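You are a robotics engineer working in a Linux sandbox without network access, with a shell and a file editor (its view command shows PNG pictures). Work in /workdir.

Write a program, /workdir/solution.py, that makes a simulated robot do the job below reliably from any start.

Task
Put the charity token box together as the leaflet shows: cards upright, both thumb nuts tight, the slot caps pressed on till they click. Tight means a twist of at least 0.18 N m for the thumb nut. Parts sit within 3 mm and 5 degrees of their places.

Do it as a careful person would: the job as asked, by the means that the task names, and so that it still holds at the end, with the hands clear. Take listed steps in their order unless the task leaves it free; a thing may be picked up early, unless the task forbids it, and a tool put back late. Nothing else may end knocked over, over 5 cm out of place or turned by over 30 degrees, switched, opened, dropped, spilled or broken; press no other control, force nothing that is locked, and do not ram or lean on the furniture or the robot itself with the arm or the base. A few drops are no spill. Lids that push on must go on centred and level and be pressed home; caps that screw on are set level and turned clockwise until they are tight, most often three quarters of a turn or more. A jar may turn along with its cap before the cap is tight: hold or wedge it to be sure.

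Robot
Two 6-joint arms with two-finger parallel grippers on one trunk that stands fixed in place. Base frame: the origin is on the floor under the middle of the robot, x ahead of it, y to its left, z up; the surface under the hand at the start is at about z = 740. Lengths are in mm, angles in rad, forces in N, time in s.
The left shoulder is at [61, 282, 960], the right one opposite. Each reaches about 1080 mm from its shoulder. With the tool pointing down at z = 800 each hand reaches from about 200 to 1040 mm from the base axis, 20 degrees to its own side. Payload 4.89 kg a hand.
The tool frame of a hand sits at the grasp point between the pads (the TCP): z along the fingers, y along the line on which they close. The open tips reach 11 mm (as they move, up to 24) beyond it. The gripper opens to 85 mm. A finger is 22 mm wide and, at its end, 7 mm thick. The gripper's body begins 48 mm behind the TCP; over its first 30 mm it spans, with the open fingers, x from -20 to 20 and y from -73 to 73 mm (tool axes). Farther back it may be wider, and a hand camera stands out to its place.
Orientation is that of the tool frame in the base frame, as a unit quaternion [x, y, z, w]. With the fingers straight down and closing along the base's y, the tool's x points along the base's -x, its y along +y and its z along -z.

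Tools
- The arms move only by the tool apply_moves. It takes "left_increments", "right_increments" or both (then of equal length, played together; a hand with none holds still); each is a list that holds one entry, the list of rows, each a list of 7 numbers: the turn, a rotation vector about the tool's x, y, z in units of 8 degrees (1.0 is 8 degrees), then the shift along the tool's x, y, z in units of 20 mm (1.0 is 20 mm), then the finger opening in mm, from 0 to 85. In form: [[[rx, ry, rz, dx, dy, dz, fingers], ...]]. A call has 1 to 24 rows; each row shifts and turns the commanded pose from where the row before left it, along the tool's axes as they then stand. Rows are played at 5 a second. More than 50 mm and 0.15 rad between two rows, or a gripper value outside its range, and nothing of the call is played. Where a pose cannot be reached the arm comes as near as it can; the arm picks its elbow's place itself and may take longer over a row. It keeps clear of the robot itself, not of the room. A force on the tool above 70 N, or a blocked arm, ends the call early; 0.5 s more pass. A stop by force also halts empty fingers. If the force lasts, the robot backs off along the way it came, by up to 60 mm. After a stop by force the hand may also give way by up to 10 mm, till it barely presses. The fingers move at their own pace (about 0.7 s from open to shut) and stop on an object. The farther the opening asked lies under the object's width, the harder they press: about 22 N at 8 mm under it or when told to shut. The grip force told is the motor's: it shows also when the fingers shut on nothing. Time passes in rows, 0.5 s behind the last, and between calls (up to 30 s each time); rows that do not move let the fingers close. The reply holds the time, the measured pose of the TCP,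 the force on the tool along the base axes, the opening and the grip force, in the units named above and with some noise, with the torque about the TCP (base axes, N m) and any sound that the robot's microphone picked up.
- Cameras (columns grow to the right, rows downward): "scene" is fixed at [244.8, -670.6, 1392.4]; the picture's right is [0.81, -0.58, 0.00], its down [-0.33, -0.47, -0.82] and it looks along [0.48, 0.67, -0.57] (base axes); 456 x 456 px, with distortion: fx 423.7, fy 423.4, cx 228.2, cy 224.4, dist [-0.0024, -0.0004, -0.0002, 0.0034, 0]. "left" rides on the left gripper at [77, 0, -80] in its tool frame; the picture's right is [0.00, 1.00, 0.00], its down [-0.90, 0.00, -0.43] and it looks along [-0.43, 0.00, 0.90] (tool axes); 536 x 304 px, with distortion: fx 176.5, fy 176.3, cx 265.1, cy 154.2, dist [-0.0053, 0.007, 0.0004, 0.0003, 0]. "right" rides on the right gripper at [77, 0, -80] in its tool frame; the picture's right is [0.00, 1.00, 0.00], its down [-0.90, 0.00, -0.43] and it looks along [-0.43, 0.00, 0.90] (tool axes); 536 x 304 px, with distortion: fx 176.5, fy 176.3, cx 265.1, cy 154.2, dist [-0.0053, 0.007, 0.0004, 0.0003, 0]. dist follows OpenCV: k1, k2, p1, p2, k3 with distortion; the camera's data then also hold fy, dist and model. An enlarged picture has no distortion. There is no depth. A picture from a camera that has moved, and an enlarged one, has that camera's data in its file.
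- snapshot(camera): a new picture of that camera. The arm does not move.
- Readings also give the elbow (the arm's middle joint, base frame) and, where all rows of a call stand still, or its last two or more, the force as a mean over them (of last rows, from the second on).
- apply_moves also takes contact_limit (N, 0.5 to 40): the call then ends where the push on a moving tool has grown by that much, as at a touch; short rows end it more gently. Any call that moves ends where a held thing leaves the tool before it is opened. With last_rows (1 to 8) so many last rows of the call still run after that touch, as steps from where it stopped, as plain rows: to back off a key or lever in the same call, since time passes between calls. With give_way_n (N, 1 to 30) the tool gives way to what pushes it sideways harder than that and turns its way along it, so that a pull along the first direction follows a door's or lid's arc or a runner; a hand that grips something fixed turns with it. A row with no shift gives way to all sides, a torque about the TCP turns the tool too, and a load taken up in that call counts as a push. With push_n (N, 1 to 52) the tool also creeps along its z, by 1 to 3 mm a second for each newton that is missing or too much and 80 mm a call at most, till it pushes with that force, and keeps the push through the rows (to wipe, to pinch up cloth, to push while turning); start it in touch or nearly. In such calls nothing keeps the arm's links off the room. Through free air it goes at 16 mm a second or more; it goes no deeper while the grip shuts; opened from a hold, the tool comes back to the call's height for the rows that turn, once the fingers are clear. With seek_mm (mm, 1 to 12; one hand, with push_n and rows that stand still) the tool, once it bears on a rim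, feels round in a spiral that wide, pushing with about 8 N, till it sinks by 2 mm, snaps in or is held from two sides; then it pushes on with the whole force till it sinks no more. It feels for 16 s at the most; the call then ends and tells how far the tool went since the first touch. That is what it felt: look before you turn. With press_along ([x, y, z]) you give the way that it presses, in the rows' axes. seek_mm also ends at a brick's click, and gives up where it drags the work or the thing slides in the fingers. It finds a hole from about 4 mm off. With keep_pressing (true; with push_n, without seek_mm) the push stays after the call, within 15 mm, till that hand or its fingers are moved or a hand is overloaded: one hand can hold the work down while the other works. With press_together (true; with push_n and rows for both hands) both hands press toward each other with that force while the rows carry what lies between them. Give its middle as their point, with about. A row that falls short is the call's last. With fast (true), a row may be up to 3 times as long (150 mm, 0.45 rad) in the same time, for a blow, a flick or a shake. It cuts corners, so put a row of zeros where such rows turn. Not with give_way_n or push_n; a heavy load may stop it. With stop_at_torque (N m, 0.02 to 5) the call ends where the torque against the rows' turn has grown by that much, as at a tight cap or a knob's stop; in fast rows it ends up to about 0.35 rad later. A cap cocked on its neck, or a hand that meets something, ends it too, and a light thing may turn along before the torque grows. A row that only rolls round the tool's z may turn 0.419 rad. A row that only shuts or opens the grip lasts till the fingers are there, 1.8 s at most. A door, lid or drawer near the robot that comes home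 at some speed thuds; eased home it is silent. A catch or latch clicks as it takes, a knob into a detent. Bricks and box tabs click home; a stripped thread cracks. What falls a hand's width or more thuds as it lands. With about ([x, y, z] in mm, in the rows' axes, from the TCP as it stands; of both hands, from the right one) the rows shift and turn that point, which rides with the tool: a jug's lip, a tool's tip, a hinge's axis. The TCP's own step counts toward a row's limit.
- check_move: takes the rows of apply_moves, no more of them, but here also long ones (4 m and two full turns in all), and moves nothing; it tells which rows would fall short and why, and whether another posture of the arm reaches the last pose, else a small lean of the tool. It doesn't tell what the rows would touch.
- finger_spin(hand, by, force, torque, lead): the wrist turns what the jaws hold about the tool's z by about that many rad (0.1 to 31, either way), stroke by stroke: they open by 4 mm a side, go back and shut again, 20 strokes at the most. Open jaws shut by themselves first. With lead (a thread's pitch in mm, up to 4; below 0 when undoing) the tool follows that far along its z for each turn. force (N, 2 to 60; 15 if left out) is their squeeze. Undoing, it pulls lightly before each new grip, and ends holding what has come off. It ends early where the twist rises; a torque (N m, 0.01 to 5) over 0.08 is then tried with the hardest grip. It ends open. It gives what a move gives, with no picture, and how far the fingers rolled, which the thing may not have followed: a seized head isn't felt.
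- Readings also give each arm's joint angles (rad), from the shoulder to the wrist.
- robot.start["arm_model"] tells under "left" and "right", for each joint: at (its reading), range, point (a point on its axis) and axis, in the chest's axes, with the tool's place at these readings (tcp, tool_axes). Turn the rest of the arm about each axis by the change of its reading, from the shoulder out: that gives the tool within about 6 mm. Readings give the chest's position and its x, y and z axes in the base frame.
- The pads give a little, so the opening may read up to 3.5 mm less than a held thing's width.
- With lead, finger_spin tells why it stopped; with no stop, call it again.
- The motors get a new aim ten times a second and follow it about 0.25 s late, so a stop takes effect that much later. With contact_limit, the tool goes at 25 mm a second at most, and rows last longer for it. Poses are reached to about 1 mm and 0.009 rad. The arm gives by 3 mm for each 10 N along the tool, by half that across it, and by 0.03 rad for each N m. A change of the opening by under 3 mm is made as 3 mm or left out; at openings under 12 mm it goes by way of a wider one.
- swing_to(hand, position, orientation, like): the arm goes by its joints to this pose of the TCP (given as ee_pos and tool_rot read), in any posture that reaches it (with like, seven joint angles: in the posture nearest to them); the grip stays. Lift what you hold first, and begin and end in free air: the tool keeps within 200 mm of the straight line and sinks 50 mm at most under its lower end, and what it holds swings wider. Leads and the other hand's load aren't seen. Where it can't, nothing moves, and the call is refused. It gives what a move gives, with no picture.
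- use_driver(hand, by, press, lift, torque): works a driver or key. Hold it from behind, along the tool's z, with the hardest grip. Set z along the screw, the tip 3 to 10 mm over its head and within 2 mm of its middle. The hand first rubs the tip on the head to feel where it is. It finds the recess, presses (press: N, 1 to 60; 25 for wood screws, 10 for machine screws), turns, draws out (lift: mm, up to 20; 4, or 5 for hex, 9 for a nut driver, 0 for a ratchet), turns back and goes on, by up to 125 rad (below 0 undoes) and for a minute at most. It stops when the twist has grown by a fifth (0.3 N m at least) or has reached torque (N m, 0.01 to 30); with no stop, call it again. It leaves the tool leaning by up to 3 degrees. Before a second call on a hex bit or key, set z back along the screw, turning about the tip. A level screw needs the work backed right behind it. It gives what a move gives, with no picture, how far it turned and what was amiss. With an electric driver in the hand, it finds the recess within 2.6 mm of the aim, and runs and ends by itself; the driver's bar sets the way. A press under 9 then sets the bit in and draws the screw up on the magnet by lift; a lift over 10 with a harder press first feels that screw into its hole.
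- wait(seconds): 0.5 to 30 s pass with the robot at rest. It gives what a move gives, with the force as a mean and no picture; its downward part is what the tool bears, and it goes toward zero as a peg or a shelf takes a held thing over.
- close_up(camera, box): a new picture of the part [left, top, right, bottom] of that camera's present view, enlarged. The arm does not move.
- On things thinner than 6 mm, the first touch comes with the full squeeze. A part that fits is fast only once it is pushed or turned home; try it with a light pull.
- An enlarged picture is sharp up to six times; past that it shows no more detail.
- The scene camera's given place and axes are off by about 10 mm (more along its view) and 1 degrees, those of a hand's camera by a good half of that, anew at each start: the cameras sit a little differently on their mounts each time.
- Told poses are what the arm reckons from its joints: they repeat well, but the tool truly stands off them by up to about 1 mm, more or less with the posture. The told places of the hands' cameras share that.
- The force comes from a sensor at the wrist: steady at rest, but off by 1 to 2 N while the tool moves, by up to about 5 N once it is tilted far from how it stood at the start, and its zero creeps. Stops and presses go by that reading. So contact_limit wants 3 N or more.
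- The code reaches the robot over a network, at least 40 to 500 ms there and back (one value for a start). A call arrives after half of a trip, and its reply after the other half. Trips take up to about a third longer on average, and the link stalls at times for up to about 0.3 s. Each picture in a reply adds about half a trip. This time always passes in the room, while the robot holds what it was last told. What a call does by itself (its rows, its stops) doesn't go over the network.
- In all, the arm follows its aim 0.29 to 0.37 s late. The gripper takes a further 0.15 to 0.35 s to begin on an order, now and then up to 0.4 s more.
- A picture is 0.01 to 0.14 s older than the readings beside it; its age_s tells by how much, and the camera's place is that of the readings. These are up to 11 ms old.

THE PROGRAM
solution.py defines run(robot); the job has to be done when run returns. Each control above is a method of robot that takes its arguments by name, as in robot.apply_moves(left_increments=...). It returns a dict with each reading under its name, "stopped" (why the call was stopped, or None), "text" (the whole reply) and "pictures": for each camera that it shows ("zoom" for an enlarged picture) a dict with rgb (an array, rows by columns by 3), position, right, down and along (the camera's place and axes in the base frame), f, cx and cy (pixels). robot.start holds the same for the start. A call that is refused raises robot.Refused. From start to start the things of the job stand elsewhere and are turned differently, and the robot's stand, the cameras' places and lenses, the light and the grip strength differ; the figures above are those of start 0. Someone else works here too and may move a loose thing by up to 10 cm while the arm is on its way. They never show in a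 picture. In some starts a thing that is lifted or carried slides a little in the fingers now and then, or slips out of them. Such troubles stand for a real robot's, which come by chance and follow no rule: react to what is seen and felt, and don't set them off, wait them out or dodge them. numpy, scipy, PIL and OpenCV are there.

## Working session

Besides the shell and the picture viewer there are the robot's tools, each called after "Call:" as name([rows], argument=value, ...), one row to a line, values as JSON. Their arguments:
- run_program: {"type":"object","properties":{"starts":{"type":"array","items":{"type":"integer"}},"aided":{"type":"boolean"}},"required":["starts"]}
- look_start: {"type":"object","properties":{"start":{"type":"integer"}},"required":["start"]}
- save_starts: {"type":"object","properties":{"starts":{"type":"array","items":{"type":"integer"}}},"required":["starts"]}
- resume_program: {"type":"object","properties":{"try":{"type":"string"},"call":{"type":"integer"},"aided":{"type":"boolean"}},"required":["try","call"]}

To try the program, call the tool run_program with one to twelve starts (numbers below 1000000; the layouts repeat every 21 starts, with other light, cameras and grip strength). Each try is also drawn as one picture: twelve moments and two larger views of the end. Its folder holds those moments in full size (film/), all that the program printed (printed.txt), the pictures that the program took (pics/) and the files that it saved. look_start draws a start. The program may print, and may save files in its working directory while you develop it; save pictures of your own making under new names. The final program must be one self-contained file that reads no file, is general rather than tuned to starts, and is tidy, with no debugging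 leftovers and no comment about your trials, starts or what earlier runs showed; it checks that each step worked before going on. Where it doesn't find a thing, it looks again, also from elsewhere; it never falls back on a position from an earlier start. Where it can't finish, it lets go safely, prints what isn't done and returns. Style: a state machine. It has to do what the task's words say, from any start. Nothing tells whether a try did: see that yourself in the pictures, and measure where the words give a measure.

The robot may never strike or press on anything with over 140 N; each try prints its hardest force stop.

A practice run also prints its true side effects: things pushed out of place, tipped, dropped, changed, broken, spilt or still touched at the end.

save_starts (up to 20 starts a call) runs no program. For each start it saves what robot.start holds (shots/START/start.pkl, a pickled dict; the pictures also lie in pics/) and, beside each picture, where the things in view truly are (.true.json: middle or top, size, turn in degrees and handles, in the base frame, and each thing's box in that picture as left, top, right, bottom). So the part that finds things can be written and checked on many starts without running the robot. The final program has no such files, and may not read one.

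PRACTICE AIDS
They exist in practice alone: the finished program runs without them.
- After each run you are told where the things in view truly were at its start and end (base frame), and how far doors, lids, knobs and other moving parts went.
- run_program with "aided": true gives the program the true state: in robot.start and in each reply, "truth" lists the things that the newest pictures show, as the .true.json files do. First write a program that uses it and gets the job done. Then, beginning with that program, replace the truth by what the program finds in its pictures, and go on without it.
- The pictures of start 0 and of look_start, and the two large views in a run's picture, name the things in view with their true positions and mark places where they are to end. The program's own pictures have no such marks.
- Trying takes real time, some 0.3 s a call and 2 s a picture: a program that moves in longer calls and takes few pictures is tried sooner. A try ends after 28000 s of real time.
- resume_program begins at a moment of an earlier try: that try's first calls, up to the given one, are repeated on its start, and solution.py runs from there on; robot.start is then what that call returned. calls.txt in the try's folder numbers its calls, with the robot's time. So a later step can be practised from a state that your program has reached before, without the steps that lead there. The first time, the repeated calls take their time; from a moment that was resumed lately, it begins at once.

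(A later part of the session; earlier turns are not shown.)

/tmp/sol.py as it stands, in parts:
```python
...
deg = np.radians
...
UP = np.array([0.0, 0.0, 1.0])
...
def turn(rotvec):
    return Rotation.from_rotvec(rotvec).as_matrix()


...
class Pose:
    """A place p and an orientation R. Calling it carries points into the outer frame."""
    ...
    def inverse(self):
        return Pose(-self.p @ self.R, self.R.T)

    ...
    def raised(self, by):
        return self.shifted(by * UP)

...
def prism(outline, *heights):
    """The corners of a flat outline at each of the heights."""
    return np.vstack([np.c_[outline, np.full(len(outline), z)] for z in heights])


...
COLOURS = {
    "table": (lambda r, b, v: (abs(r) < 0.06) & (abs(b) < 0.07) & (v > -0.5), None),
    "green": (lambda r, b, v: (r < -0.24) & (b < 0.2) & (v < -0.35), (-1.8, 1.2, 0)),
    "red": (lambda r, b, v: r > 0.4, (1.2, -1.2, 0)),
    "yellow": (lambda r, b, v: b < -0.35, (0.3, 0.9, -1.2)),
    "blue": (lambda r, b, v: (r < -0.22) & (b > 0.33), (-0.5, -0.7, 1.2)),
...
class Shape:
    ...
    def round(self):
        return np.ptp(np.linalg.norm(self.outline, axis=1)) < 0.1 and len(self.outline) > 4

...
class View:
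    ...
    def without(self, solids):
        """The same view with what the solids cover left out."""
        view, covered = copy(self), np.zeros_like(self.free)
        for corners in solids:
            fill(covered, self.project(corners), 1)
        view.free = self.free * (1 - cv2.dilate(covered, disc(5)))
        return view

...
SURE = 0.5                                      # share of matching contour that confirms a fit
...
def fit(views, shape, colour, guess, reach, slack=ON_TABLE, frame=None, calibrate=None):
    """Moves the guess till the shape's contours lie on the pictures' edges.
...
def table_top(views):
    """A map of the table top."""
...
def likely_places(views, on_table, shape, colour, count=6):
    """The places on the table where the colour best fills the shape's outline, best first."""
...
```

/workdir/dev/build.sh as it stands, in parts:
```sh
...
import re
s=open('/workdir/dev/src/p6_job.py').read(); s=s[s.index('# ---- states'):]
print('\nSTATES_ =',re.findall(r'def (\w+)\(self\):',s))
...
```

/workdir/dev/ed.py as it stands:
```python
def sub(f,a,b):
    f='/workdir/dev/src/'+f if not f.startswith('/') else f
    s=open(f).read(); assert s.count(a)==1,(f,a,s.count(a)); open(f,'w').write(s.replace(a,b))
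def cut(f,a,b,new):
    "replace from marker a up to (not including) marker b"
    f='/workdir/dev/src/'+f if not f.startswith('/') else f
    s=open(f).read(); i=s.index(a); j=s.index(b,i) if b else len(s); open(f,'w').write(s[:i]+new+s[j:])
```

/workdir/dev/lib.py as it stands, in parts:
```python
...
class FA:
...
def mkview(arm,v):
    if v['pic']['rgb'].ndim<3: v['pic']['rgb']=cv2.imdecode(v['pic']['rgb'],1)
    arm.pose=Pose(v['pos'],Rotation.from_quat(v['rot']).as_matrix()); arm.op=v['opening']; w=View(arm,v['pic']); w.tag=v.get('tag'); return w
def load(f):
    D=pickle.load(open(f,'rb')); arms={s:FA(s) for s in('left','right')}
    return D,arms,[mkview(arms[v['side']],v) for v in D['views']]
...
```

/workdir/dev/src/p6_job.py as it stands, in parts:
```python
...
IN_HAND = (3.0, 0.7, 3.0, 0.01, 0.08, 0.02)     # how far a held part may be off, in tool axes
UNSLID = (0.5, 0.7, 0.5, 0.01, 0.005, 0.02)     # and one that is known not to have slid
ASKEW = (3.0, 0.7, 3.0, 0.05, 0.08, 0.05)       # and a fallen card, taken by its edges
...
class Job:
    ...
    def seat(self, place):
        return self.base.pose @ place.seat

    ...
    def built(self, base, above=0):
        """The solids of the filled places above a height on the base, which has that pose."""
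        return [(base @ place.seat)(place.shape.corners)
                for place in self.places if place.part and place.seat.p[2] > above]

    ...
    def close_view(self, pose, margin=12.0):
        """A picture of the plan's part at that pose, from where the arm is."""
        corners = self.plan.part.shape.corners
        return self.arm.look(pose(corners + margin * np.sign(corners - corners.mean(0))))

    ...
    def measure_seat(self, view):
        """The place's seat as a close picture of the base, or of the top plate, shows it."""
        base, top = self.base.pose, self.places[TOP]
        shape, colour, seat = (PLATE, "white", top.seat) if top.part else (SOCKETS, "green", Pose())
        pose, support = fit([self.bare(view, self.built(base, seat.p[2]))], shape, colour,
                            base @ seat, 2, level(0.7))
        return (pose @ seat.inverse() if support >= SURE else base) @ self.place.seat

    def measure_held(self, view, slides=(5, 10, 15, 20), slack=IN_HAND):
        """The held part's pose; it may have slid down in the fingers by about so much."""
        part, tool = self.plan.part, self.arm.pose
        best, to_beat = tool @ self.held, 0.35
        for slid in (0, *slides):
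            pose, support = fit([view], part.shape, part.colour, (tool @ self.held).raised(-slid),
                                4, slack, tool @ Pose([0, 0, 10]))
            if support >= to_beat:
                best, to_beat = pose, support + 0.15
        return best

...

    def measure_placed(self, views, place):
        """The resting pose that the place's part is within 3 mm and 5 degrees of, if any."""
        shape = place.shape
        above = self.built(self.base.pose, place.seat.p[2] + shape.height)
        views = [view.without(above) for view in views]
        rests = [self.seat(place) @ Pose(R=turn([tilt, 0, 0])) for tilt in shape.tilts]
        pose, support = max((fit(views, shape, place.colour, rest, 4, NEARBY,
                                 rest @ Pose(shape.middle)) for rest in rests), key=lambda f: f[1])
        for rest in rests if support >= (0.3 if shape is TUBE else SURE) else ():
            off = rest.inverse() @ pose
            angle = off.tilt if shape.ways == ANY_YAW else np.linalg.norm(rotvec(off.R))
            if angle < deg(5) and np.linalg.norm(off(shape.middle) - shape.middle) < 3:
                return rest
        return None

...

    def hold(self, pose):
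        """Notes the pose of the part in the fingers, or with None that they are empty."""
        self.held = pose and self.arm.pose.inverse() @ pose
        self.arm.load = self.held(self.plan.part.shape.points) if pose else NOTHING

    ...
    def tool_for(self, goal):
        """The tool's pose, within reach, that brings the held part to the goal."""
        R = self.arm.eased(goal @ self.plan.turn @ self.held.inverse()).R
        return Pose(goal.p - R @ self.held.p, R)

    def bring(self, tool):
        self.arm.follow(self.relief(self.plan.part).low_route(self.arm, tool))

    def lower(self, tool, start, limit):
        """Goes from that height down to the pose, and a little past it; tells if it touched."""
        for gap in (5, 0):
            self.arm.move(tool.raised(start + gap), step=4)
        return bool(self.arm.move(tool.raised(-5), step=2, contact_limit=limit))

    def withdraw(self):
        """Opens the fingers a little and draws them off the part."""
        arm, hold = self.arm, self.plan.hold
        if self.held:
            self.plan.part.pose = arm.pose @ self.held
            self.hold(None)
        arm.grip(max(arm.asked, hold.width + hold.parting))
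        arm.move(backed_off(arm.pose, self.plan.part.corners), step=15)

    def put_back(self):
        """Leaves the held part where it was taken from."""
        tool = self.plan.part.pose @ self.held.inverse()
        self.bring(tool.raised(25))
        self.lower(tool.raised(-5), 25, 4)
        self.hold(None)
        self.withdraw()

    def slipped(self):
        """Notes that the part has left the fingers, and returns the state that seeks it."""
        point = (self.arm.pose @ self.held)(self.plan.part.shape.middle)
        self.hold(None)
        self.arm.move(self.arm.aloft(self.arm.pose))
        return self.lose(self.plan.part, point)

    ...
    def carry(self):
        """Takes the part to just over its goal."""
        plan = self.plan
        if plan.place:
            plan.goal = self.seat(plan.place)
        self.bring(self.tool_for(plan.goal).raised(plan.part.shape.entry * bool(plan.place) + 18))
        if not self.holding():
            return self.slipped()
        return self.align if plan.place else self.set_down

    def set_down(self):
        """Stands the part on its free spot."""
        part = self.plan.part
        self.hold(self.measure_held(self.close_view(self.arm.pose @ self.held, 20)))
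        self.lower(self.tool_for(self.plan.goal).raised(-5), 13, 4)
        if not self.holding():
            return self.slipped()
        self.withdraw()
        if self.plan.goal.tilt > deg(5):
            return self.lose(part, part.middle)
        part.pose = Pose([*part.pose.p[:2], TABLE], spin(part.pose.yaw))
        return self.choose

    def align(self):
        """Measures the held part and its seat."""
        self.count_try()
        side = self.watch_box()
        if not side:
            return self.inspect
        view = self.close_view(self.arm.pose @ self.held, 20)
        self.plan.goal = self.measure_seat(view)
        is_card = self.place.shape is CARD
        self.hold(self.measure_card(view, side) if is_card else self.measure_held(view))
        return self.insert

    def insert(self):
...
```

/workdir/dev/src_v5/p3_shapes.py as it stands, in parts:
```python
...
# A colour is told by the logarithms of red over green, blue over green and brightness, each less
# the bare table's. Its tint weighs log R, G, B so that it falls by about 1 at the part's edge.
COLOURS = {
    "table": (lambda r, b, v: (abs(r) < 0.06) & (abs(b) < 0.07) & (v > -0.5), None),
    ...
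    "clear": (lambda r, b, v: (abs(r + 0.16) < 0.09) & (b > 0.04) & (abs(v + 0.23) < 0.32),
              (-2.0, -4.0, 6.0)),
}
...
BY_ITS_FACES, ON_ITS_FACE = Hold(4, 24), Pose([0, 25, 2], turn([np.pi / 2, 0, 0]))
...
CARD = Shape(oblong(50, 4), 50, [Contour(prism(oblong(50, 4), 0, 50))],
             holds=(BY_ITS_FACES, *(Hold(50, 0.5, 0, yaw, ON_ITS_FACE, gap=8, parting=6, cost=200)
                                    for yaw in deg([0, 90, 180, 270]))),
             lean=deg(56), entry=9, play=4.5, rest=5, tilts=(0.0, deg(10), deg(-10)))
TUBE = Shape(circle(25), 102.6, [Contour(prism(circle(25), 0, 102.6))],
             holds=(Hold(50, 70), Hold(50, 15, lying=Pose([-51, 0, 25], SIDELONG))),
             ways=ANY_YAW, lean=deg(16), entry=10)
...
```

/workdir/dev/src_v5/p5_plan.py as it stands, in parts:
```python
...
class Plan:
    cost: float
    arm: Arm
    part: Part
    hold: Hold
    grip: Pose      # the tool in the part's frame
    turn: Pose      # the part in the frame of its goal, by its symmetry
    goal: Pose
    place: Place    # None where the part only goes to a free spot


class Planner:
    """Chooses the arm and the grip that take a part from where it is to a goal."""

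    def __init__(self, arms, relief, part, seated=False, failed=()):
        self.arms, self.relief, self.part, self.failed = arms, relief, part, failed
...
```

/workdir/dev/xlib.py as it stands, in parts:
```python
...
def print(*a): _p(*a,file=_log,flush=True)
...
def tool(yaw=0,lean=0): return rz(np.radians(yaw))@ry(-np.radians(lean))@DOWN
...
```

```bash
cd /workdir/dev/src; cat p1_geom.py p4_vision.py; cat ../u1.py ../u2.py
```

```text
"""Puts the charity token box together: cards, tubes, top plate, thumb nuts, slot caps.

The hand cameras find the parts by colour and measure them by their edges. Each part is planned,
picked, measured in the fingers, set in under a force limit and looked at again. Parts that no
arm can take straight to their place are first moved to a free spot. `Job` is the state machine.

Lengths are in mm, angles in rad, forces in N; places are in the robot's base frame.
"""
from copy import copy
from dataclasses import dataclass
from functools import cache, cached_property, partial

import cv2
import numpy as np
from scipy import ndimage
from scipy.spatial.transform import Rotation

deg = np.radians

TABLE = 740.0                       # height of the table top
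AREA = (520, 1200, -720, 800)       # x and y range of the table that is searched
CLEAR = TABLE + 160                 # all that travels stays above this height
UP = np.array([0.0, 0.0, 1.0])
DOWN = np.diag([-1.0, 1.0, -1.0])   # tool pointing down, camera on the robot's side


# ---------------------------------------------------------------------------------- geometry

def turn(rotvec):
    return Rotation.from_rotvec(rotvec).as_matrix()


def rotvec(R):
    return Rotation.from_matrix(R).as_rotvec()


def spin(angle):
    c, s = np.cos(angle), np.sin(angle)
    return np.array([[c, -s, 0], [s, c, 0], [0, 0, 1]])


def wrap(angle, period=2 * np.pi):
    return (angle + period / 2) % period - period / 2


def swing(a, b):
    """The shortest turn from direction a to direction b, as a rotation vector."""
    axis = np.cross(a, b)
    size = np.linalg.norm(axis)
    return axis * np.arctan2(size, a @ b) / max(size, 1e-12)


class Pose:
    """A place p and an orientation R. Calling it carries points into the outer frame."""

    def __init__(self, p=(0, 0, 0), R=np.eye(3)):
        self.p, self.R = np.array(p, float), np.array(R, float)

    def __matmul__(self, other):
        return Pose(self(other.p), self.R @ other.R)

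    def __call__(self, points):
        return np.asarray(points) @ self.R.T + self.p

    def inverse(self):
        return Pose(-self.p @ self.R, self.R.T)

    def shifted(self, by):
        return Pose(self.p + by, self.R)

    def raised(self, by):
        return self.shifted(by * UP)

    def turned(self, by):
        return Pose(self.p, turn(by) @ self.R)

    @property
    def yaw(self):
        return np.arctan2(self.R[1, 0], self.R[0, 0])

    @property
    def tilt(self):
        return np.arccos(np.clip(self.R[2, 2], -1, 1))


def circle(radius, x=0.0, y=0.0, corners=48):
    a = np.linspace(0, 2 * np.pi, corners, endpoint=False)
    return np.c_[x + radius * np.cos(a), y + radius * np.sin(a)]


def oblong(length, width, x=0.0, y=0.0):
    return np.array([[1, 1], [-1, 1], [-1, -1], [1, -1]]) * [length / 2, width / 2] + [x, y]


def prism(outline, *heights):
    """The corners of a flat outline at each of the heights."""
    return np.vstack([np.c_[outline, np.full(len(outline), z)] for z in heights])


def block(xs, ys, zs):
    return np.array([[x, y, z] for x in xs for y in ys for z in zs], float)


def hull(points):
    """Indices of the convex hull of points in a plane, in order."""
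    return cv2.convexHull(np.float32(points), returnPoints=False).ravel()


# ------------------------------------------------------------------------------------ vision

CELL = 2.0      # side of a cell in maps of the table, whose rows run along y and columns along x
MAP_SIZE = (int((AREA[1] - AREA[0]) / CELL), int((AREA[3] - AREA[2]) / CELL))
MAP_ORIGIN = np.array([AREA[0], AREA[2]])


def fill(image, corners, value):
    corners = np.clip(corners[hull(corners)], -1e4, 1e4)
    cv2.fillConvexPoly(image, np.int32(np.round(corners * 16)), value, shift=4)


def disc(radius):
    return cv2.getStructuringElement(cv2.MORPH_ELLIPSE, (2 * int(radius) + 1,) * 2)


def sample(image, pixels):
    pixels = np.float32(pixels)
    return cv2.remap(image, pixels[..., 0], pixels[..., 1], cv2.INTER_LINEAR,
                     borderMode=cv2.BORDER_REPLICATE)


class View:
    """An enlarged picture of a hand camera."""

    def __init__(self, arm, picture):
        self.arm, self.tool, self.opening = arm, arm.pose, arm.read("opening")
        self.rgb = np.float32(picture["rgb"])
        axes = np.transpose([picture["right"], picture["down"], picture["along"]])
        self.told = Pose(picture["position"], turn(rotvec(axes)))
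        self.f = picture["f"]
        self.centre = np.array([picture["cx"], picture["cy"]]) - 0.5
        self.free = self.unhidden()
        self.tones = None

    @property
    def camera(self):
        return self.told @ self.arm.mount

    def project(self, points):
        rays = self.camera.inverse()(points)
        return rays[..., :2] / np.maximum(rays[..., 2:], 1) * self.f + self.centre

    def scale(self, points):
        """Pixels to a millimetre at the points."""
        return self.f / np.maximum(self.camera.inverse()(points)[..., 2], 20)

    def shows(self, point):
        return sample(self.free, self.project(point)[None, None])[0, 0] > 0.9

    def unhidden(self):
        """1 where the picture is not taken up by the hand itself."""
        free = np.ones(self.rgb.shape[:2], np.float32)
        for ranges in finger_blocks(self.opening) + body_blocks(85)[:2]:
            fill(free, self.project(self.tool(block(*ranges))), 0)
        free[[0, -1]] = free[:, [0, -1]] = 0
        return cv2.erode(free, disc(3 + self.f / 100))

    def without(self, solids):
        """The same view with what the solids cover left out."""
        view, covered = copy(self), np.zeros_like(self.free)
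        for corners in solids:
            fill(covered, self.project(corners), 1)
        view.free = self.free * (1 - cv2.dilate(covered, disc(5)))
        return view

    def from_above(self, image, height):
        """The image as a map of the level at that height."""
        axes = self.camera.R.T
        origin = axes @ (np.r_[MAP_ORIGIN, height] - self.camera.p)
        lens = np.array([[self.f, 0, self.centre[0]], [0, self.f, self.centre[1]], [0, 0, 1]])
        return cv2.warpPerspective(image, lens @ np.c_[axes[:, :2] * CELL, origin], MAP_SIZE,
                                   flags=cv2.INTER_LINEAR | cv2.WARP_INVERSE_MAP)

    def mask(self, colour):
        """1 where the picture has the colour."""
        if self.tones is None:
            r, g, b = np.log(cv2.GaussianBlur(self.rgb, (0, 0), 1) + 6).transpose(2, 0, 1)
            tones = np.dstack([r - g, b - g, (r + g + b) / 3])
            spots = self.project(block(range(660, 1080, 8), range(-500, 560, 8), [TABLE]))[None]
            table = sample(tones, spots)[sample(self.free, spots) > 0.9]
            if len(table):
                warm = table[:, 0] - table[:, 1]
                tones -= np.median(table[abs(warm - np.percentile(warm, 70)) < 0.06], axis=0)
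            self.tones = tones.transpose(2, 0, 1)
        mask = np.uint8(COLOURS[colour][0](*self.tones))
        if colour in ("clear", "white"):    # the table shows through tubes and the plate's holes
            mask = cv2.morphologyEx(cv2.morphologyEx(mask, cv2.MORPH_OPEN, disc(1)),
                                    cv2.MORPH_CLOSE, disc(self.f / 14))
        return np.float32(mask)

    def trace(self, contour, pose):
        """The contour's points in sight, their outward normals and how many points it has."""
        corners = contour.points
        if not contour.face:
            corners = corners[hull(self.project(pose(corners)))]
        corners = np.r_[corners, corners[:1]]
        pixels = self.project(pose(corners))
        sides = np.diff(pixels, axis=0)
        lengths = np.linalg.norm(sides, axis=1) + 1e-9
        run = np.r_[0, np.cumsum(lengths)]
        count = int(np.clip(run[-1] / 5, 8, 300))
        at = (np.arange(count) + 0.5) * run[-1] / count
        side = np.searchsorted(run, at) - 1
        share = ((at - run[side]) / lengths[side])[:, None]
        points = corners[side] * (1 - share) + corners[side + 1] * share
        winding = np.sign(cv2.contourArea(np.float32(pixels), oriented=True))
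        normals = sides[side, ::-1] * [1, -1] / lengths[side, None] * winding * contour.sign
        view = self if contour.beside is None else self.without([pose(contour.beside)])
        seen = sample(view.free, self.project(pose(points))[None])[0] > 0.9
        if contour.face:
            sight = pose.inverse()(self.camera.p) - points
            seen &= contour.face * sight[:, 2] > 0.25 * np.linalg.norm(sight, axis=1)
        return points[seen], normals[seen], count

    def edges(self, pixels, normals, tint, reach):
        """Where the tint falls off along each normal within reach, and whether it does."""
        offsets = np.arange(-np.ceil(reach) - 4, np.ceil(reach) + 4.1, 0.5)
        lines = pixels[:, None] + offsets[:, None] * normals[:, None]
        aside = (normals[:, ::-1] * [1.3, -1.3])[:, None]
        profile = np.mean([sample(self.rgb, lines + k * aside) for k in (-1, 0, 1)], axis=0)
        tints = np.log(profile + 6) @ np.atleast_2d(tint).T
        fall = -8 * ndimage.gaussian_filter1d(tints, 2.5, axis=1, order=1).min(axis=2)
        each = np.arange(len(pixels))
        near = np.where(abs(offsets) <= reach, 1 - 0.5 * (offsets / reach) ** 2, 0)
        rough = np.argmax(np.sqrt(np.maximum(fall, 0)) * near, axis=1)
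        slope = ndimage.gaussian_filter1d(profile, 2, axis=1, order=1)
        change = np.einsum("nsc,nc->ns", slope, slope[each, rough])
        window = abs(np.arange(len(offsets)) - rough[:, None]) <= 4
        peak = np.clip(np.argmax(np.where(window, change, -np.inf), axis=1), 1, len(offsets) - 2)
        before, top, after = (change[each, peak + k] for k in (-1, 0, 1))
        bend = np.minimum(before - 2 * top + after, -1e-9)
        shift = offsets[peak] + np.clip(0.25 * (before - after) / bend, -0.5, 0.5)
        found = (fall[each, rough] > 0.22) & (top >= before) & (top >= after)
        return pixels + shift[:, None] * normals, found


SURE = 0.5                                      # share of matching contour that confirms a fit
ON_TABLE = (30, 30, 0.05, 1e-4, 1e-4, 0.3)      # how far shifts and turns may be off in a fit
FREE = (10, 10, 10, 0.3, 0.3, 0.3)


def level(shift):
    """The slack for a level part of the box whose ends may be off by that much."""
    return shift, shift, 0.05, 1e-4, 1e-4, shift / 150


def fit(views, shape, colour, guess, reach, slack=ON_TABLE, frame=None, calibrate=None):
    """Moves the guess till the shape's contours lie on the pictures' edges.

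    The edges are sought up to `reach` mm away. `slack` holds the spread of the guess along and
    about the axes of `frame`. With an arm as `calibrate`, its camera's mount is fitted as well.
    Returns the pose and the share of the contours in sight that found an edge.
    """
    frame = frame or Pose(guess.p)
    slack = np.r_[slack, [15, 15, 15, 0.02, 0.02, 0.02] if calibrate else []]
    local, mount = frame.inverse() @ guess, calibrate.mount if calibrate else None

    def posed(x):
        change = x * slack
        if calibrate:
            calibrate.mount = mount @ Pose(change[6:9], turn(change[9:]))
        return frame @ Pose(change[:3], turn(change[3:6])) @ local

    def misses(x):
        pose = posed(x)
        return np.concatenate([np.sum((view.project(pose(points)) - edges) * normals, axis=1)
                               for view, points, edges, normals in matches])

    x = np.zeros(len(slack))
    for distance in (reach, reach, reach / 2, reach / 4, 0, 0):
        pose, matches, found, scales, whole = posed(x), [], [], [], 0
        for view in views:
            traces = [view.trace(contour, pose) for contour in shape.contours]
            if any(len(points) for points, _, _ in traces):
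                whole += sum(count for _, _, count in traces)
            for contour, (points, normals, _) in zip(shape.contours, traces):
                if len(points):
                    scale = view.scale(pose(points))
                    edges, good = view.edges(view.project(pose(points)), normals,
                                             contour.tint or COLOURS[colour][1],
                                             np.clip(distance * scale.mean(), 3, 50))
                    matches.append((view, points, edges, normals))
                    found.append(good)
                    scales.append(scale)
        if not matches:
            return guess, 0.0
        found, scales = np.concatenate(found), np.concatenate(scales)
        spread = np.hypot(0.5, 0.2 * scales)
        for width in (distance / 2, distance / 4, distance / 8):
            miss = misses(x)
            slopes = np.transpose([misses(x + 1e-3 * e) - miss for e in np.eye(len(x))]) / 1e-3
            weight = found / (1 + (miss / np.hypot(spread, width * scales)) ** 2) ** 2
            weighted = slopes.T * weight / (2 * spread) ** 2
            x -= np.linalg.solve(weighted @ slopes + np.eye(len(x)), weighted @ miss + x)
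    return posed(x), np.sum(found & (abs(misses(x)) < 2.5 * spread)) / max(len(found), 0.3 * whole)


def footprint(views, colour, heights):
    """A map of where the views show the colour at all the heights, and one of what they see."""
    hits = seen = 0
    for view in views:
        mask = view.mask(colour)
        visible = np.min([view.from_above(view.free, z) for z in heights], axis=0) > 0.9
        hits += visible * np.min([view.from_above(mask, z) for z in heights], axis=0)
        seen += visible
    return np.float32(hits / np.maximum(seen, 1)), np.float32(seen > 0)


def table_top(views):
    """A map of the table top."""
    bare = np.uint8(footprint(views, "table", [TABLE])[0] > 0.6)
    labels, count = ndimage.label(cv2.morphologyEx(bare, cv2.MORPH_OPEN, disc(4)))
    table = np.zeros_like(bare)
    if count:
        largest = 1 + np.argmax(np.bincount(labels.ravel())[1:])
        fill(table, np.argwhere(labels == largest)[:, ::-1], 1)
    return table > 0


def likely_places(views, on_table, shape, colour, count=6):
    """The places on the table where the colour best fills the shape's outline, best first."""
    low = max(shape.rest + 0.2 * shape.height, 20 * (shape is CARD))
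    hits, seen = footprint(views, colour, TABLE + np.array([low, shape.rest + 0.9 * shape.height]))
    radius = np.linalg.norm(shape.outline, axis=1).max()
    half = int(radius / CELL) + 8
    left, top, width, height = cv2.boundingRect(np.uint8(on_table & (hits > 0.3)))
    if not width:
        return []
    corner = np.maximum([left - 8, top - 8], 0)
    crop = np.s_[corner[1]:top + height + 8, corner[0]:left + width + 8]
    hits, seen = (hits * on_table)[crop], seen[crop]
    yaws = [0.0] if shape.round else np.linspace(0, np.pi, 30, endpoint=False)
    best, best_yaw = np.zeros(hits.shape), np.zeros(hits.shape)
    for yaw in yaws:
        inside = np.zeros((2 * half + 1,) * 2, np.uint8)
        fill(inside, shape.outline @ spin(yaw)[:2, :2].T / CELL + half, 1)
        around = cv2.dilate(inside, disc(6)) - cv2.dilate(inside, disc(2))
        means = []
        for stencil in (np.float32(inside), np.float32(around)):
            total, sight = (cv2.filter2D(image, -1, stencil / stencil.sum(),
                                         borderType=cv2.BORDER_CONSTANT) for image in (hits, seen))
            means.append(total / np.maximum(sight, 0.7))
        score = means[0] - means[1]
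        best_yaw[score > best] = yaw
        best = np.maximum(best, score)
    places = []
    while len(places) < count and best.max() > 0.15:
        row, column = np.unravel_index(np.argmax(best), best.shape)
        middle = MAP_ORIGIN + CELL * (corner + [column, row])
        places.append(Pose([*middle, TABLE + shape.rest], spin(best_yaw[row, column])))
        cv2.circle(best, (int(column), int(row)), int(min(1.2 * radius, 50) / CELL), 0, -1)
    return places


def darkness(views, pose, points):
    """How dark the views are where they see these points of a part."""
    spots = [(view, view.project(pose(points))[None]) for view in views]
    return -np.average([sample(view.rgb, at).max(axis=-1) for view, at in spots],
                       weights=[sample(view.free, at) + 1e-6 for view, at in spots])


def print_on_top(views, pose):
    """How much more print a card shows where its text should be than where it should be blank."""
    heights, ink = [24, 26, 28, 37, 39, 41, *range(7, 18, 2)], 0
    for view in views:
        sight = pose.inverse()(view.camera.p)
        facing = sight[1] / np.linalg.norm(sight)
        lines = block(range(-17, 18), [2 * np.sign(facing)], heights).reshape(35, -1, 3)
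        at = view.project(pose(lines))
        steps = np.abs(np.diff(np.log(sample(view.rgb, at) + 6), axis=0)).sum(axis=-1)
        ink += abs(facing) * np.sum(steps * sample(view.free, at)[1:], axis=0)
    return ink[:6].sum() - ink[6:].sum()


def oriented(views, shape, pose):
    """The pose, turned so that the shape's slots or print lie where the pictures show them."""
    if shape is CAP:
        slot = block(range(-14, 15, 2), [0], [CAP.height * (pose.R[2, 2] > 0)])
        rating, turns = partial(darkness, points=slot), np.outer(deg(range(0, 180, 4)), UP)
    elif shape is BASE:
        slots = block(np.add.outer([*ROW.values()], range(-20, 21, 4)).flat, [CARD_LINE], [RIM - 2])
        rating, turns = partial(darkness, points=slots), [0 * UP, np.pi * UP]
    elif shape is CARD:
        rating, turns = print_on_top, np.outer(range(4), [0, np.pi / 2, 0])
    elif shape is PLATE:    # its ends look alike: the one to the far right is taken for the right
        rating, turns = lambda _, way: way.R[0, 0] - way.R[1, 0], [0 * UP, np.pi * UP]
    else:
        return pose
    return max((pose @ shape.turned(by) for by in turns), key=partial(rating, views))


def find(views, table, shape, colour):
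    """All the poses at which the views show such a part standing on the table, surest first."""
    found = []
    for guess in likely_places(views, table, shape, colour):
        pose, _ = fit(views, shape, colour, guess, 10)
        pose = pose if shape is CARD else oriented(views, shape, pose)
        found.append(fit(views, shape, colour, pose, 3))
    return [pose for pose, support in sorted(found, key=lambda f: -f[1]) if support >= SURE]


def refit(views, part, reach):
    """The part's pose and its support, where it has at most been pushed a little."""
    endless = part.shape.ways == ANY_YAW and abs(part.pose.R[2, 2]) > 0.9
    return fit(views, part.shape, part.colour, part.pose, reach,
               (*ON_TABLE[:5], 1e-4 if endless else 0.3), Pose(part.middle))


def patches(views, where, part, height):
    """The patches of the part's colour at a height: their places and the share of its size."""
    hits = footprint(views, part.colour, [height + 10])[0] * where
    labels, count = ndimage.label(cv2.morphologyEx(np.uint8(hits > 0.25), cv2.MORPH_OPEN, disc(1)))
    numbers = range(1, count + 1)
    girth = np.sqrt(cv2.contourArea(np.float32(part.shape.outline)))
    size = 0.8 * part.shape.height * girth / CELL ** 2
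    return [(np.r_[MAP_ORIGIN + CELL * np.flip(middle), height], area / size)
            for middle, area in zip(ndimage.center_of_mass(hits ** 3, labels, numbers),
                                    ndimage.sum(hits ** 2, labels, numbers)) if area > 0.1 * size]


def tumbled(views, shape, colour, near, seed):
    """The pose near a point, at any attitude, that best fills the colour's patches."""
    random, count = np.random.default_rng(seed), 2400
    rim = shape.corners[::4 if shape.round else 1] - shape.middle
    points = np.r_[0.95 * rim, 0.8 * rim, 0.5 * rim]
    masks = [cv2.GaussianBlur((2 * view.mask(colour) - 1) * view.free, (0, 0), 2) for view in views]
    p = near + random.uniform([-25, -25, 0], [25, 25, 60], (count, 3))
    R = Rotation.from_quat(random.normal(size=(count, 4))).as_matrix()
    if shape is PLATE:
        R = turn(np.outer(random.uniform(0, np.pi, count), UP))
    for scatter in np.geomspace(12, 1, 9):
        world = points @ R.transpose(0, 2, 1) + p[:, None]
        score = 0
        for view, mask in zip(views, masks):
            pixels = view.project(world)
            about = (pixels - pixels.mean(axis=1, keepdims=True)) / view.scale(p)[:, None, None]
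            area = np.sqrt(np.abs(np.linalg.det(about.transpose(0, 2, 1) @ about)))
            score = score + area * sample(mask, pixels).mean(axis=1)
        score[world[..., 2].min(axis=1) < TABLE - 3] = -np.inf
        best = np.argsort(-score)[np.arange(count) % 80]
        noise = random.normal(size=(2, count, 3)) * np.linspace(0, scatter, count)[:, None]
        p = p[best] + noise[0] / 2
        R = turn(noise[1] / np.linalg.norm(rim, axis=1).max()) @ R[best]
    return Pose(p[0], R[0]) @ Pose(-shape.middle)


def settled(shape, pose):
    """The pose, laid squarely on the table where it nearly lies so."""
    ups = [UP] + ([pose.R[2] * [1, 1, 0]] if shape.round else [*np.eye(3)[:2]])
    by = min((swing(pose.R @ up * side, UP) for up in ups for side in (1, -1) if up @ up > 0.5),
             key=np.linalg.norm)
    level = pose @ shape.turned(by @ pose.R)
    gap = level(shape.corners)[:, 2].min() - TABLE
    return level.raised(-gap) if np.linalg.norm(by) < deg(6) and gap < 2.5 else pose


def find_fallen(views, table, shape, colour, near):
    """The pose of a part near a point however it lies, and its support."""
    guesses = find(views, table, shape, colour)[:1]
    for seed in range(2):
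        rough = tumbled(views, shape, colour, near, seed)
        ways = [rough, rough @ shape.turned([np.pi, 0, 0])]
        if shape not in (NUT, CAP):     # the others' contours are the same either way up
            ways = [min(ways, key=lambda way: way.tilt)]
        if shape.round:
            ways += [way @ shape.turned(swing(UP, np.sign(way.R[2, 2]) * way.R[2])) for way in ways]
        guesses += ways
    found = []
    for pose in guesses:
        for reach in (8, 3):
            pose, support = fit(views, shape, colour, oriented(views, shape, pose), reach, FREE,
                                Pose(pose(shape.middle)))
        sunk = pose(shape.corners)[:, 2].min() < TABLE - 4
        found.append((settled(shape, pose), support - 0.2 * sunk))
    return max(found, key=lambda f: f[1])

import sys,json; sys.path.insert(0,'/workdir/dev')
from lib import *
A=FA('left')
def pv(n,op=85,arm=A,run='025_start1044'):
    f=f'/workdir/runs/{run}/pics/{n:03d}_zoom'; p=json.load(open(f+'.json')); p['rgb']=cv2.imread(f+'.png')[...,::-1]
    arm.pose=Pose(p['position'],turn(rotvec(np.transpose([p['right'],p['down'],p['along']]))))@CAMERA.inverse(); arm.op=op
    return View(arm,p)
base=Pose([885,-28,TABLE],spin(deg(-95)))
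cal=[pv(n) for n in (44,46,49,52,54,57,61)]
for r in (20,8): base,s=fit(cal,BASE,'green',base,r,(30,30,.3,1e-4,1e-4,.3),calibrate=A)
if __name__=='__main__':
    print(base.p,s,A.mount.p)
    ims=[]
    for n,pts in((192,[(262,155),(322,200),(230,80)]),(200,[(150,140),(240,150),(380,230),(440,280),(290,250)]),(202,[(270,130),(140,175),(110,270),(200,110)])):
        v=pv(n); m=v.mask('clear')
        for x,y in pts: print(n,(x,y),v.tones[:,y-2:y+3,x-2:x+3].mean((1,2)),np.log(v.rgb[y-2:y+3,x-2:x+3].mean((0,1))+6)@COLOURS['clear'][1])
        print('table',np.log(v.rgb[20:40,440:460].mean((0,1))+6)@COLOURS['clear'][1])
        ims.append(np.uint8(v.rgb*(.5+.5*m[...,None])))
    sheet(ims,'/workdir/view/v.png',3)
from u1 import *
seat=base@Pose([68,18,FLOOR]); others=[seat(TUBE.corners)]
table=np.ones(MAP_SIZE[::-1],bool)
T0=COLOURS['clear']; ims=[]
TINTS=[(-2,-4,6.),[(-2,-4,6.),(1.,0,0)],[(-2,-4,6.),(1.5,-2.5,1.5)],[(-2,-4,6.),(2.5,-5,2.8)],(0.5,-5,4.8)]
for t in TINTS:
    COLOURS['clear']=(T0[0],t)
    wide=[pv(n).without(others) for n in (192,194,196)]
    pa=patches(wide,table,Part(TUBE,'clear'),TABLE); pt=min(pa,key=lambda p:np.linalg.norm(p[0]-base.p))[0]
    views=[pv(n).without(others+[(base@Pose([x,-44,FLOOR]))(CARD.corners) for x in (-68,0,68)]) for n in (200,202,204)]
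    p,s=find_fallen(views,table,TUBE,'clear',pt); print(t,pt,p(TUBE.middle),np.degrees(p.tilt),s)
    if len(ims)<6 and t in (TINTS[0],TINTS[2]): ims+=[draw(v,[(TUBE,'clear',p)]) for v in views]
sheet(ims,'/workdir/view/v.png',3)
R={}
for d in sorted(glob.glob('/workdir/runs/02[34]*'))[::2]:
    D=pickle.load(open(d+'/data.pkl','rb')); arms={s:FA(s) for s in('left','right')}
    for s,(p,Q) in D['mounts'].items(): arms[s].mount=Pose(p,Q)
    done=set()
    for f in D['fits']:
        if f['shape']!='TUBE' or f['state'] not in('pick','align','check','inspect') or tuple(f['views']) in done: continue
        done.add(tuple(f['views'])); V=[mkview(arms[D['views'][i]['side']],D['views'][i]) for i in f['views']]
        T=[np.array(t['centre']) for t in D['views'][f['views'][-1]]['truth'] if 'tube' in t['name']]; g=Pose(*f['guess'])
        if not T: continue
        c=min(T,key=lambda c:np.linalg.norm(c-g(TUBE.middle)))
        if np.linalg.norm(c-g(TUBE.middle))>3: continue
        for k,t in enumerate(TINTS):
            COLOURS['clear']=(T0[0],t); fr=f['frame'] and Pose(*f['frame'])
            p,s=fit(V,TUBE,'clear',g,f['reach'],f['slack'],fr)
            w=fit(V,TUBE,'clear',g@TUBE.turned([.3,.3,0]).shifted([8,0,-15]),f['reach'],f['slack'],fr)[1]
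            R.setdefault((f['state'],k),[]).append([s,np.linalg.norm((c-p(TUBE.middle))[:2]),abs((c-p(TUBE.middle))[2]),w])
for k in sorted(R):
    a=np.array(R[k]); print(k,len(a),'sup',np.percentile(a[:,0],[0,10,50]),'xy',np.percentile(a[:,1],[50,100]),'z',np.percentile(a[:,2],[50,100]),'wrong',np.percentile(a[:,3],[50,100]))
```

```bash
cd /workdir/dev; cat ed.py; cat lib.py | head -80; cat > e1.py <<'E'
from ed import *
sub('p3_shapes.py','''# the bare table's. Its tint weighs log R, G, B so that it falls by about 1 at the part's edge.
''','''# the bare table's. Its tint weighs log R, G, B so that it falls by about 1 at the part's edge;
# a clear part has one tint against the table and one against the green base.
''')
sub('p3_shapes.py','''              (-2.0, -4.0, 6.0)),''','''              ((-2.0, -4.0, 6.0), (2.5, -5.0, 2.8))),''')
sub('p5_plan.py','''    place: Place    # None where the part only goes to a free spot
''','''    place: Place    # None where the part only goes to a free spot

    @property
    def slide(self):
        """How much lower than it was taken the part may come to hang in the fingers."""
        return max(18.0, self.hold.lying(self.part.shape.corners)[:, 2].max() - self.hold.depth)
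''')
cut('p6_job.py','    def measure_held(','    def measure_placed(','''    def measure_held(self, view, slide, slack=IN_HAND):
        """Finds the held part, which may have slid so far and swung; tells if the view shows it."""
        part, before, pads = self.plan.part, self.carried, self.arm.pose @ Pose(10 * UP)
        seen, to_beat = False, 0.35
        for angle in deg([0, 10, -10, 20, -20, 30, -30] if part.shape is TUBE else [0]):
            swung = pads @ Pose(R=turn([0, angle, 0])) @ pads.inverse()
            for slid in np.arange(0, slide + 3, 5):
                pose, support = fit([view], part.shape, part.colour, swung @ before.raised(-slid),
                                    4, slack, pads)
                if support >= to_beat:
                    self.hold(pose)
                    seen, to_beat = True, support + 0.15
        return seen

    def measure_card(self, view, side):
        """The same for a card. Its own hand sees it edge-on; a slide shows only from the side."""
        if self.plan.hold is not BY_ITS_FACES:
            return self.measure_held(view, self.plan.slide, ASKEW)
        before = self.carried
        self.measure_held(side, self.plan.slide)
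        change = before.inverse() @ self.carried
        slid = abs(change.p[2]) > 3 or change.tilt > deg(2.5)
        if not slid:
            self.hold(before)
        cards = [place.part.corners for place in self.places if place.part and place.shape is CARD]
        return self.measure_held(view.without(cards), 0, IN_HAND if slid else UNSLID)

''')
sub('p6_job.py','''    def hold(self, pose):''','''    @property
    def carried(self):
        """The held part's pose."""
        return self.arm.pose @ self.held

    def hold(self, pose):''')
sub('p6_job.py','self.plan.part.pose = arm.pose @ self.held','self.plan.part.pose = self.carried')
sub('p6_job.py','(self.arm.pose @ self.held)(self.plan.part.shape.middle)','self.carried(self.plan.part.shape.middle)')
sub('p6_job.py','''        self.bring(self.tool_for(plan.goal).raised(plan.part.shape.entry * bool(plan.place) + 18))
''','''        height = plan.part.shape.entry * bool(plan.place) + plan.slide
        self.bring(self.tool_for(plan.goal).raised(height))
''')
sub('p6_job.py','''        self.hold(self.measure_held(self.close_view(self.arm.pose @ self.held, 20)))
''','''        self.measure_held(self.close_view(self.carried, 20), self.plan.slide)
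''')
sub('p6_job.py','''        view = self.close_view(self.arm.pose @ self.held, 20)
        self.plan.goal = self.measure_seat(view)
        is_card = self.place.shape is CARD
        self.hold(self.measure_card(view, side) if is_card else self.measure_held(view))
        return self.insert
''','''        view = self.close_view(self.carried, 20)
        self.plan.goal = self.measure_seat(view)
        seen = (self.measure_card(view, side) if self.place.shape is CARD
                else self.measure_held(view, self.plan.slide))
        return self.insert if seen or self.place.inspected else self.inspect
''')
E
python3 e1.py; diff -r src src_v5 | grep -c '^<'
```

```text
def sub(f,a,b):
    f='/workdir/dev/src/'+f if not f.startswith('/') else f
    s=open(f).read(); assert s.count(a)==1,(f,a,s.count(a)); open(f,'w').write(s.replace(a,b))
def cut(f,a,b,new):
    "replace from marker a up to (not including) marker b"
    f='/workdir/dev/src/'+f if not f.startswith('/') else f
    s=open(f).read(); i=s.index(a); j=s.index(b,i) if b else len(s); open(f,'w').write(s[:i]+new+s[j:])
import sys,glob,pickle,time
src=''.join(open(f).read() for f in sorted(glob.glob('/workdir/dev/src/p*.py')))
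open('/tmp/sol.py','w').write(src); sys.path.insert(0,'/tmp')
from sol import *
import sol
from PIL import Image
np.set_printoptions(precision=2,suppress=True,linewidth=170)
class FA:
    def __init__(s,side): s.side=side; s.mount=Pose()
    def read(s,n): return s.op
def mkview(arm,v):
    if v['pic']['rgb'].ndim<3: v['pic']['rgb']=cv2.imdecode(v['pic']['rgb'],1)
    arm.pose=Pose(v['pos'],Rotation.from_quat(v['rot']).as_matrix()); arm.op=v['opening']; w=View(arm,v['pic']); w.tag=v.get('tag'); return w
def load(f):
    D=pickle.load(open(f,'rb')); arms={s:FA(s) for s in('left','right')}
    return D,arms,[mkview(arms[v['side']],v) for v in D['views']]
def draw(view,items,k=1):
    im=cv2.resize(np.uint8(view.rgb),None,fx=k,fy=k,interpolation=cv2.INTER_CUBIC)
    im[cv2.resize(view.free,None,fx=k,fy=k)<.5]//=2
    for shape,colour,pose in items:
        for c in shape.contours:
            pts,n,_=view.trace(c,pose)
            if not len(pts): continue
            px=view.project(pose(pts)); e,g=view.edges(px,n,c.tint or COLOURS[colour][1],3)
            sp=np.hypot(.5,.2*view.scale(pose(pts)))
            for p,q,gg,s in zip(px,e,g,sp):
                cv2.circle(im,tuple(np.int32(np.round(((p+.5)*k-.5)*16))),12,(0,255,0) if gg and np.linalg.norm(p-q)<2.5*s else (255,0,255),-1,cv2.LINE_AA,4)
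    return im
def sheet(ims,out,cols=3):
    h=max(i.shape[0] for i in ims); w=max(i.shape[1] for i in ims); M=np.zeros((h*((len(ims)+cols-1)//cols),w*cols,3),np.uint8)
    for i,im in enumerate(ims): M[i//cols*h:i//cols*h+im.shape[0],i%cols*w:i%cols*w+im.shape[1]]=im
    Image.fromarray(M).save(out)
def drops(pattern='runs/018_*'):
    """(run, state, views, wide view, truth) for each dropped part that stayed on the table"""
    out=[]
    for d in sorted(glob.glob('/workdir/'+pattern)):
        D,arms,views=load(d+'/data.pkl')
        for s,(p,R) in D['mounts'].items(): arms[s].mount=Pose(p,R)
        G={}
        for k,v in enumerate(D['views']):
            if isinstance(v['state'],tuple): G.setdefault(v['state'][1],[]).append(k)
        for i,ks in G.items():
            st=D['views'][ks[0]]['state']; t=st[4]
            T=[q for q in D['views'][ks[-1]]['truth'] if q['name']==t['name']]
            if 735<t['centre'][2]<860 and T:
                t2=min(T,key=lambda q:np.linalg.norm(np.subtract(q['centre'],t['centre'])))
                out.append(dict(run=d[-11:],shape=st[2],colour=st[3],t=t2,drift=np.linalg.norm(np.subtract(t2['centre'],t['centre'])),views=[views[k] for k in ks[:4]],wide=views[ks[0]-1],survey=views[:8],truth=D['views'][ks[-1]]['truth']))
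    return out
46
```

```bash
cd /workdir/dev; cat > e2.py <<'E'
from ed import *
sub('p6_job.py','''        self.bring(tool.raised(25))
        self.lower(tool.raised(-5), 25, 4)
''','''        self.bring(tool.raised(self.plan.slide + 7))
        self.lower(tool.raised(-5), self.plan.slide + 7, 4)
''')
E
python3 e2.py
cat > u3.py <<'E'
from lib import *
R={}
for d in sorted(glob.glob('/workdir/runs/02[0-4]*')):
    try: D=pickle.load(open(d+'/data.pkl','rb'))
    except Exception as e: continue
    arms={s:FA(s) for s in('left','right')}
    for s,(p,Q) in D['mounts'].items(): arms[s].mount=Pose(p,Q)
    done=set()
    for f in D['fits']:
        if f['shape']!='TUBE' or f['state'] not in('check','inspect') or tuple(f['views']) in done: continue
        done.add(tuple(f['views'])); V=[mkview(arms[D['views'][i]['side']],D['views'][i]) for i in f['views']]
        T=[np.array(t['centre']) for t in D['views'][f['views'][-1]].get('truth') or [] if 'tube' in t['name']]; g=Pose(*f['guess'])
        if not T: continue
        c=min(T,key=lambda c:np.linalg.norm(c-g(TUBE.middle)))
        if np.linalg.norm(c-g(TUBE.middle))>3: continue
        fr=f['frame'] and Pose(*f['frame'])
        for k in (0,1):
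            W=[v.without([g(prism(TUBE.outline,0,10))]) for v in V] if k else V
            p,s=fit(W,TUBE,'clear',g,f['reach'],f['slack'],fr)
            R.setdefault((f['state'],k),[]).append([s,np.linalg.norm((g(TUBE.middle)-p(TUBE.middle))),np.degrees(p.tilt)])
for k in sorted(R):
    a=np.array(R[k]); print(k,len(a),'sup',np.percentile(a[:,0],[0,10,50]),'off',np.percentile(a[:,1],[50,90,100]),'tilt',np.percentile(a[:,2],[50,90,100]))
E
time python3 u3.py
```

```text
('check', 0) 135 sup [0.67 0.71 0.8 ] off [1.06 1.9  2.74] tilt [2.08 2.6  3.32]
('check', 1) 135 sup [0.66 0.75 0.85] off [0.81 1.38 2.04] tilt [0.3  0.74 1.11]
('inspect', 0) 14 sup [0.64 0.73 0.76] off [1.81 2.22 2.64] tilt [1.85 2.64 2.76]
('inspect', 1) 14 sup [0.69 0.76 0.84] off [0.78 1.23 1.41] tilt [0.48 0.82 1.12]
real	0m5.686s
user	0m5.189s
sys	0m0.520s
```

```bash
cd /workdir/dev; cat > e3.py <<'E'
from ed import *
sub('p6_job.py','''        above = self.built(self.base.pose, place.seat.p[2] + shape.height)
        views = [view.without(above) for view in views]
        rests''','''        cover = self.built(self.base.pose, place.seat.p[2] + shape.height)
        if shape is TUBE:
            cover.append(self.seat(place)(prism(shape.outline, 0, shape.entry)))    # its socket
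        views = [view.without(cover) for view in views]
        rests''')
sub('p6_job.py','support >= (0.3 if shape is TUBE else SURE)','support >= SURE')
E
python3 e3.py
cat > u4.py <<'E'
from lib import *
from multiprocessing import Pool
T0=COLOURS['clear']
def one(d):
    try: D=pickle.load(open(d+'/data.pkl','rb'))
    except Exception as e: return None
    arms={s:FA(s) for s in('left','right')}
    for s,(p,Q) in D['mounts'].items(): arms[s].mount=Pose(p,Q)
    V=[mkview(arms[v['side']],v) for v in D['views'][:8]]
    T={t['name']+str(np.round(t['centre'],-1)):np.array(t['centre']) for v in D['views'][:8] for t in v.get('truth') or [] if 'tube' in t['name']}
    if not T: return None
    table=table_top(V); out=[]
    G=likely_places(V,table,TUBE,'clear')
    for t in (T0[1][0],T0[1]):
        COLOURS['clear']=(T0[0],t); good=[];bad=[0]
        for g in G:
            p,_=fit(V,TUBE,'clear',g,10); p,s=fit(V,TUBE,'clear',p,3)
            e=min(np.linalg.norm((c-p.p)[:2]) for c in T.values())
            if e<5: good.append((s,e))
            else: bad.append(s)
        good=np.array(good); out+=[len(good),good[:,0].min(),good[:,1].max(),max(bad)]
    return d[-14:],np.array(out)
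with Pool(6) as P: r=[x for x in P.map(one,sorted(glob.glob('/workdir/runs/02[0-4]*'))) if x]
a=np.array([x[1] for x in r]); print(len(a)); print(a.min(0),np.median(a,0),a.max(0),sep='\n')
E
time python3 u4.py
```

```text
45
[3.   0.32 0.27 0.   3.   0.27 0.27 0.  ]
[3.   0.86 0.88 0.11 3.   0.86 0.92 0.14]
[5.   0.97 2.56 0.44 4.   0.97 4.42 0.43]
real	0m20.221s
user	0m38.173s
sys	0m1.180s
```

```bash
cd /workdir/dev; cat t11.py | head -60; cat t6.py | head -50; sed -n 170,200p ../runs/025_start1044/calls.txt
```

```text
"the part about to be picked is moved by 5-10 cm"
import sys; sys.path.insert(0,'/workdir/dev')
from t7 import *
def one(a):
    seed,kind=a; r=np.random.default_rng(seed); J=mk(K[seed%20]); sh=dict(T=TUBE,P=PLATE,N=NUT,C=CAP)[kind]
    skip=r.integers(sum(p.shape is sh for p in J.places)); o=''; moved=None
    for i in range(30):
        if moved is None:
            st=J.choose()
            if st.__name__=='locate' and J.plan.part.shape is sh:
                skip-=1
                if skip<0:
                    t=J.plan.part; rel=J.relief(t); room=CELL*ndimage.distance_transform_edt(J.table&(rel.heights<=TABLE)); p0=t.pose
                    for k in range(300):
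                        t.pose=p0.shifted(spin(r.uniform(0,6.28))@[r.uniform(50,100),0,0])
                        if room[mask(t)].min()>=GAP and 620<t.pose.p[0]<1060: break
                    else: t.pose=p0
                    moved=f"{kind} {p0.p[:2].round()}->{t.pose.p[:2].round()} rel {J.base.pose.inverse()(t.pose.p)[:2].round()} gap {room[mask(t)].min():.0f}"
        p,s=step(J)
        if moved: o+=s
        if not p: break
        if moved and p.place and all(pl.part for pl in J.places if pl.shape is sh): o+='finish'; break
    return seed,moved,o
GAP=15
if __name__=='__main__':
  for kind in sys.argv[2]:
    ok=0
    for n,m,o in Pool(2).imap(one,[(s,kind) for s in eval(sys.argv[1])]):
        if o.endswith('finish'): ok+=1
        else: print(n,m,o[-100:],flush=True)
    print(kind,'ok',ok)
"plans for all cached layouts"
import sys; sys.path.insert(0,'/workdir/dev')
from jobs import *
from multiprocessing import Pool
K=cached()
def one(n):
    J=mk(K[n]); o=''
    for i in range(24):
        p,s=step(J); o+=s+('E' if p and p.part.shape is CARD and p.hold.width>4 else 'H' if p and p.hold.width==20 else '')
        if not p: break
    return f'{n}{o}'
for r in Pool(4).imap(one,sorted(K)): print(r)
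170 371.4 s close_up
171 377.7 s apply_moves
172 380.0 s apply_moves
173 380.5 s close_up
174 384.8 s apply_moves
175 385.2 s close_up
176 389.6 s apply_moves
177 390.0 s close_up
178 396.4 s apply_moves
179 398.7 s apply_moves
180 399.2 s close_up
181 404.1 s apply_moves
182 404.6 s close_up
183 409.6 s apply_moves
184 410.1 s close_up
185 417.2 s apply_moves
186 420.3 s apply_moves
187 420.9 s close_up
188 425.8 s apply_moves
189 426.3 s close_up
190 431.2 s apply_moves
191 431.6 s close_up
192 436.9 s apply_moves
193 437.4 s close_up
194 439.9 s apply_moves
195 440.3 s close_up
196 443.4 s apply_moves
197 443.8 s close_up
198 446.3 s apply_moves
199 446.7 s close_up
200 450.3 s apply_moves
```

```bash
cd /workdir/dev; cat jobs.py; ls ../runs/025_start1044/pics | sed -n '/^17[0-9]\|^18[0-2]/p' | grep png
```

```text
"cache of detected layouts for offline planning"
import sys,os; sys.path.insert(0,'/workdir/dev')
from t2 import *
C='/workdir/dev/jobs.pkl'
def cached():
    return pickle.load(open(C,'rb')) if os.path.exists(C) else {}
def mk(c):
    J=Job(FR(c['start'])); J.table=c['table']; J.ground=c['ground']
    for t,p in zip([J.base,J.rack]+J.parts,c['poses']): t.pose=p and Pose(*p)
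    return J
def step(J):
    "one plan, carried out in thought"
    t0=time.time(); st=J.choose()
    if st.__name__!='locate': return None,' => '+st.__name__
    p=J.plan; t=p.part.pose@p.grip; lean=np.degrees(lean_of(t.R)); J.arm=p.arm
    out=f" {p.place.name.split()[0 if p.part.shape is TUBE else -1][:3] if p.place else 'RELAY:'+p.part.colour+'%.0f'%np.degrees(p.goal.tilt)}{p.arm.side[0].upper()}{lean:.0f}({p.cost:.0f}{',%.0fs'%(time.time()-t0) if time.time()-t0>3 else ''})"
    if p.place: p.place.part=p.part; p.place.done=True
    p.part.pose=p.goal@p.turn
    return p,out
if __name__=='__main__':
    K=cached()
    for f in sorted(glob.glob(sys.argv[1])):
        n=int(f.split('start')[1].split('/')[0])%21
        if n in K: continue
        J=job(f); st=dict(J.link.reading); st['pictures']={s:dict(rgb=np.zeros((304,536,1),np.uint8),**{k:v for k,v in st['pictures'][s].items() if k!='rgb'}) for s in('left','right')}
        K[n]=dict(start=st,table=J.table,ground=J.ground,poses=[t.pose and (t.pose.p,t.pose.R) for t in [J.base,J.rack]+J.parts])
    pickle.dump(K,open(C,'wb')); print(sorted(K))
170_zoom.png
173_zoom.png
179_zoom.png
180_zoom.png
```

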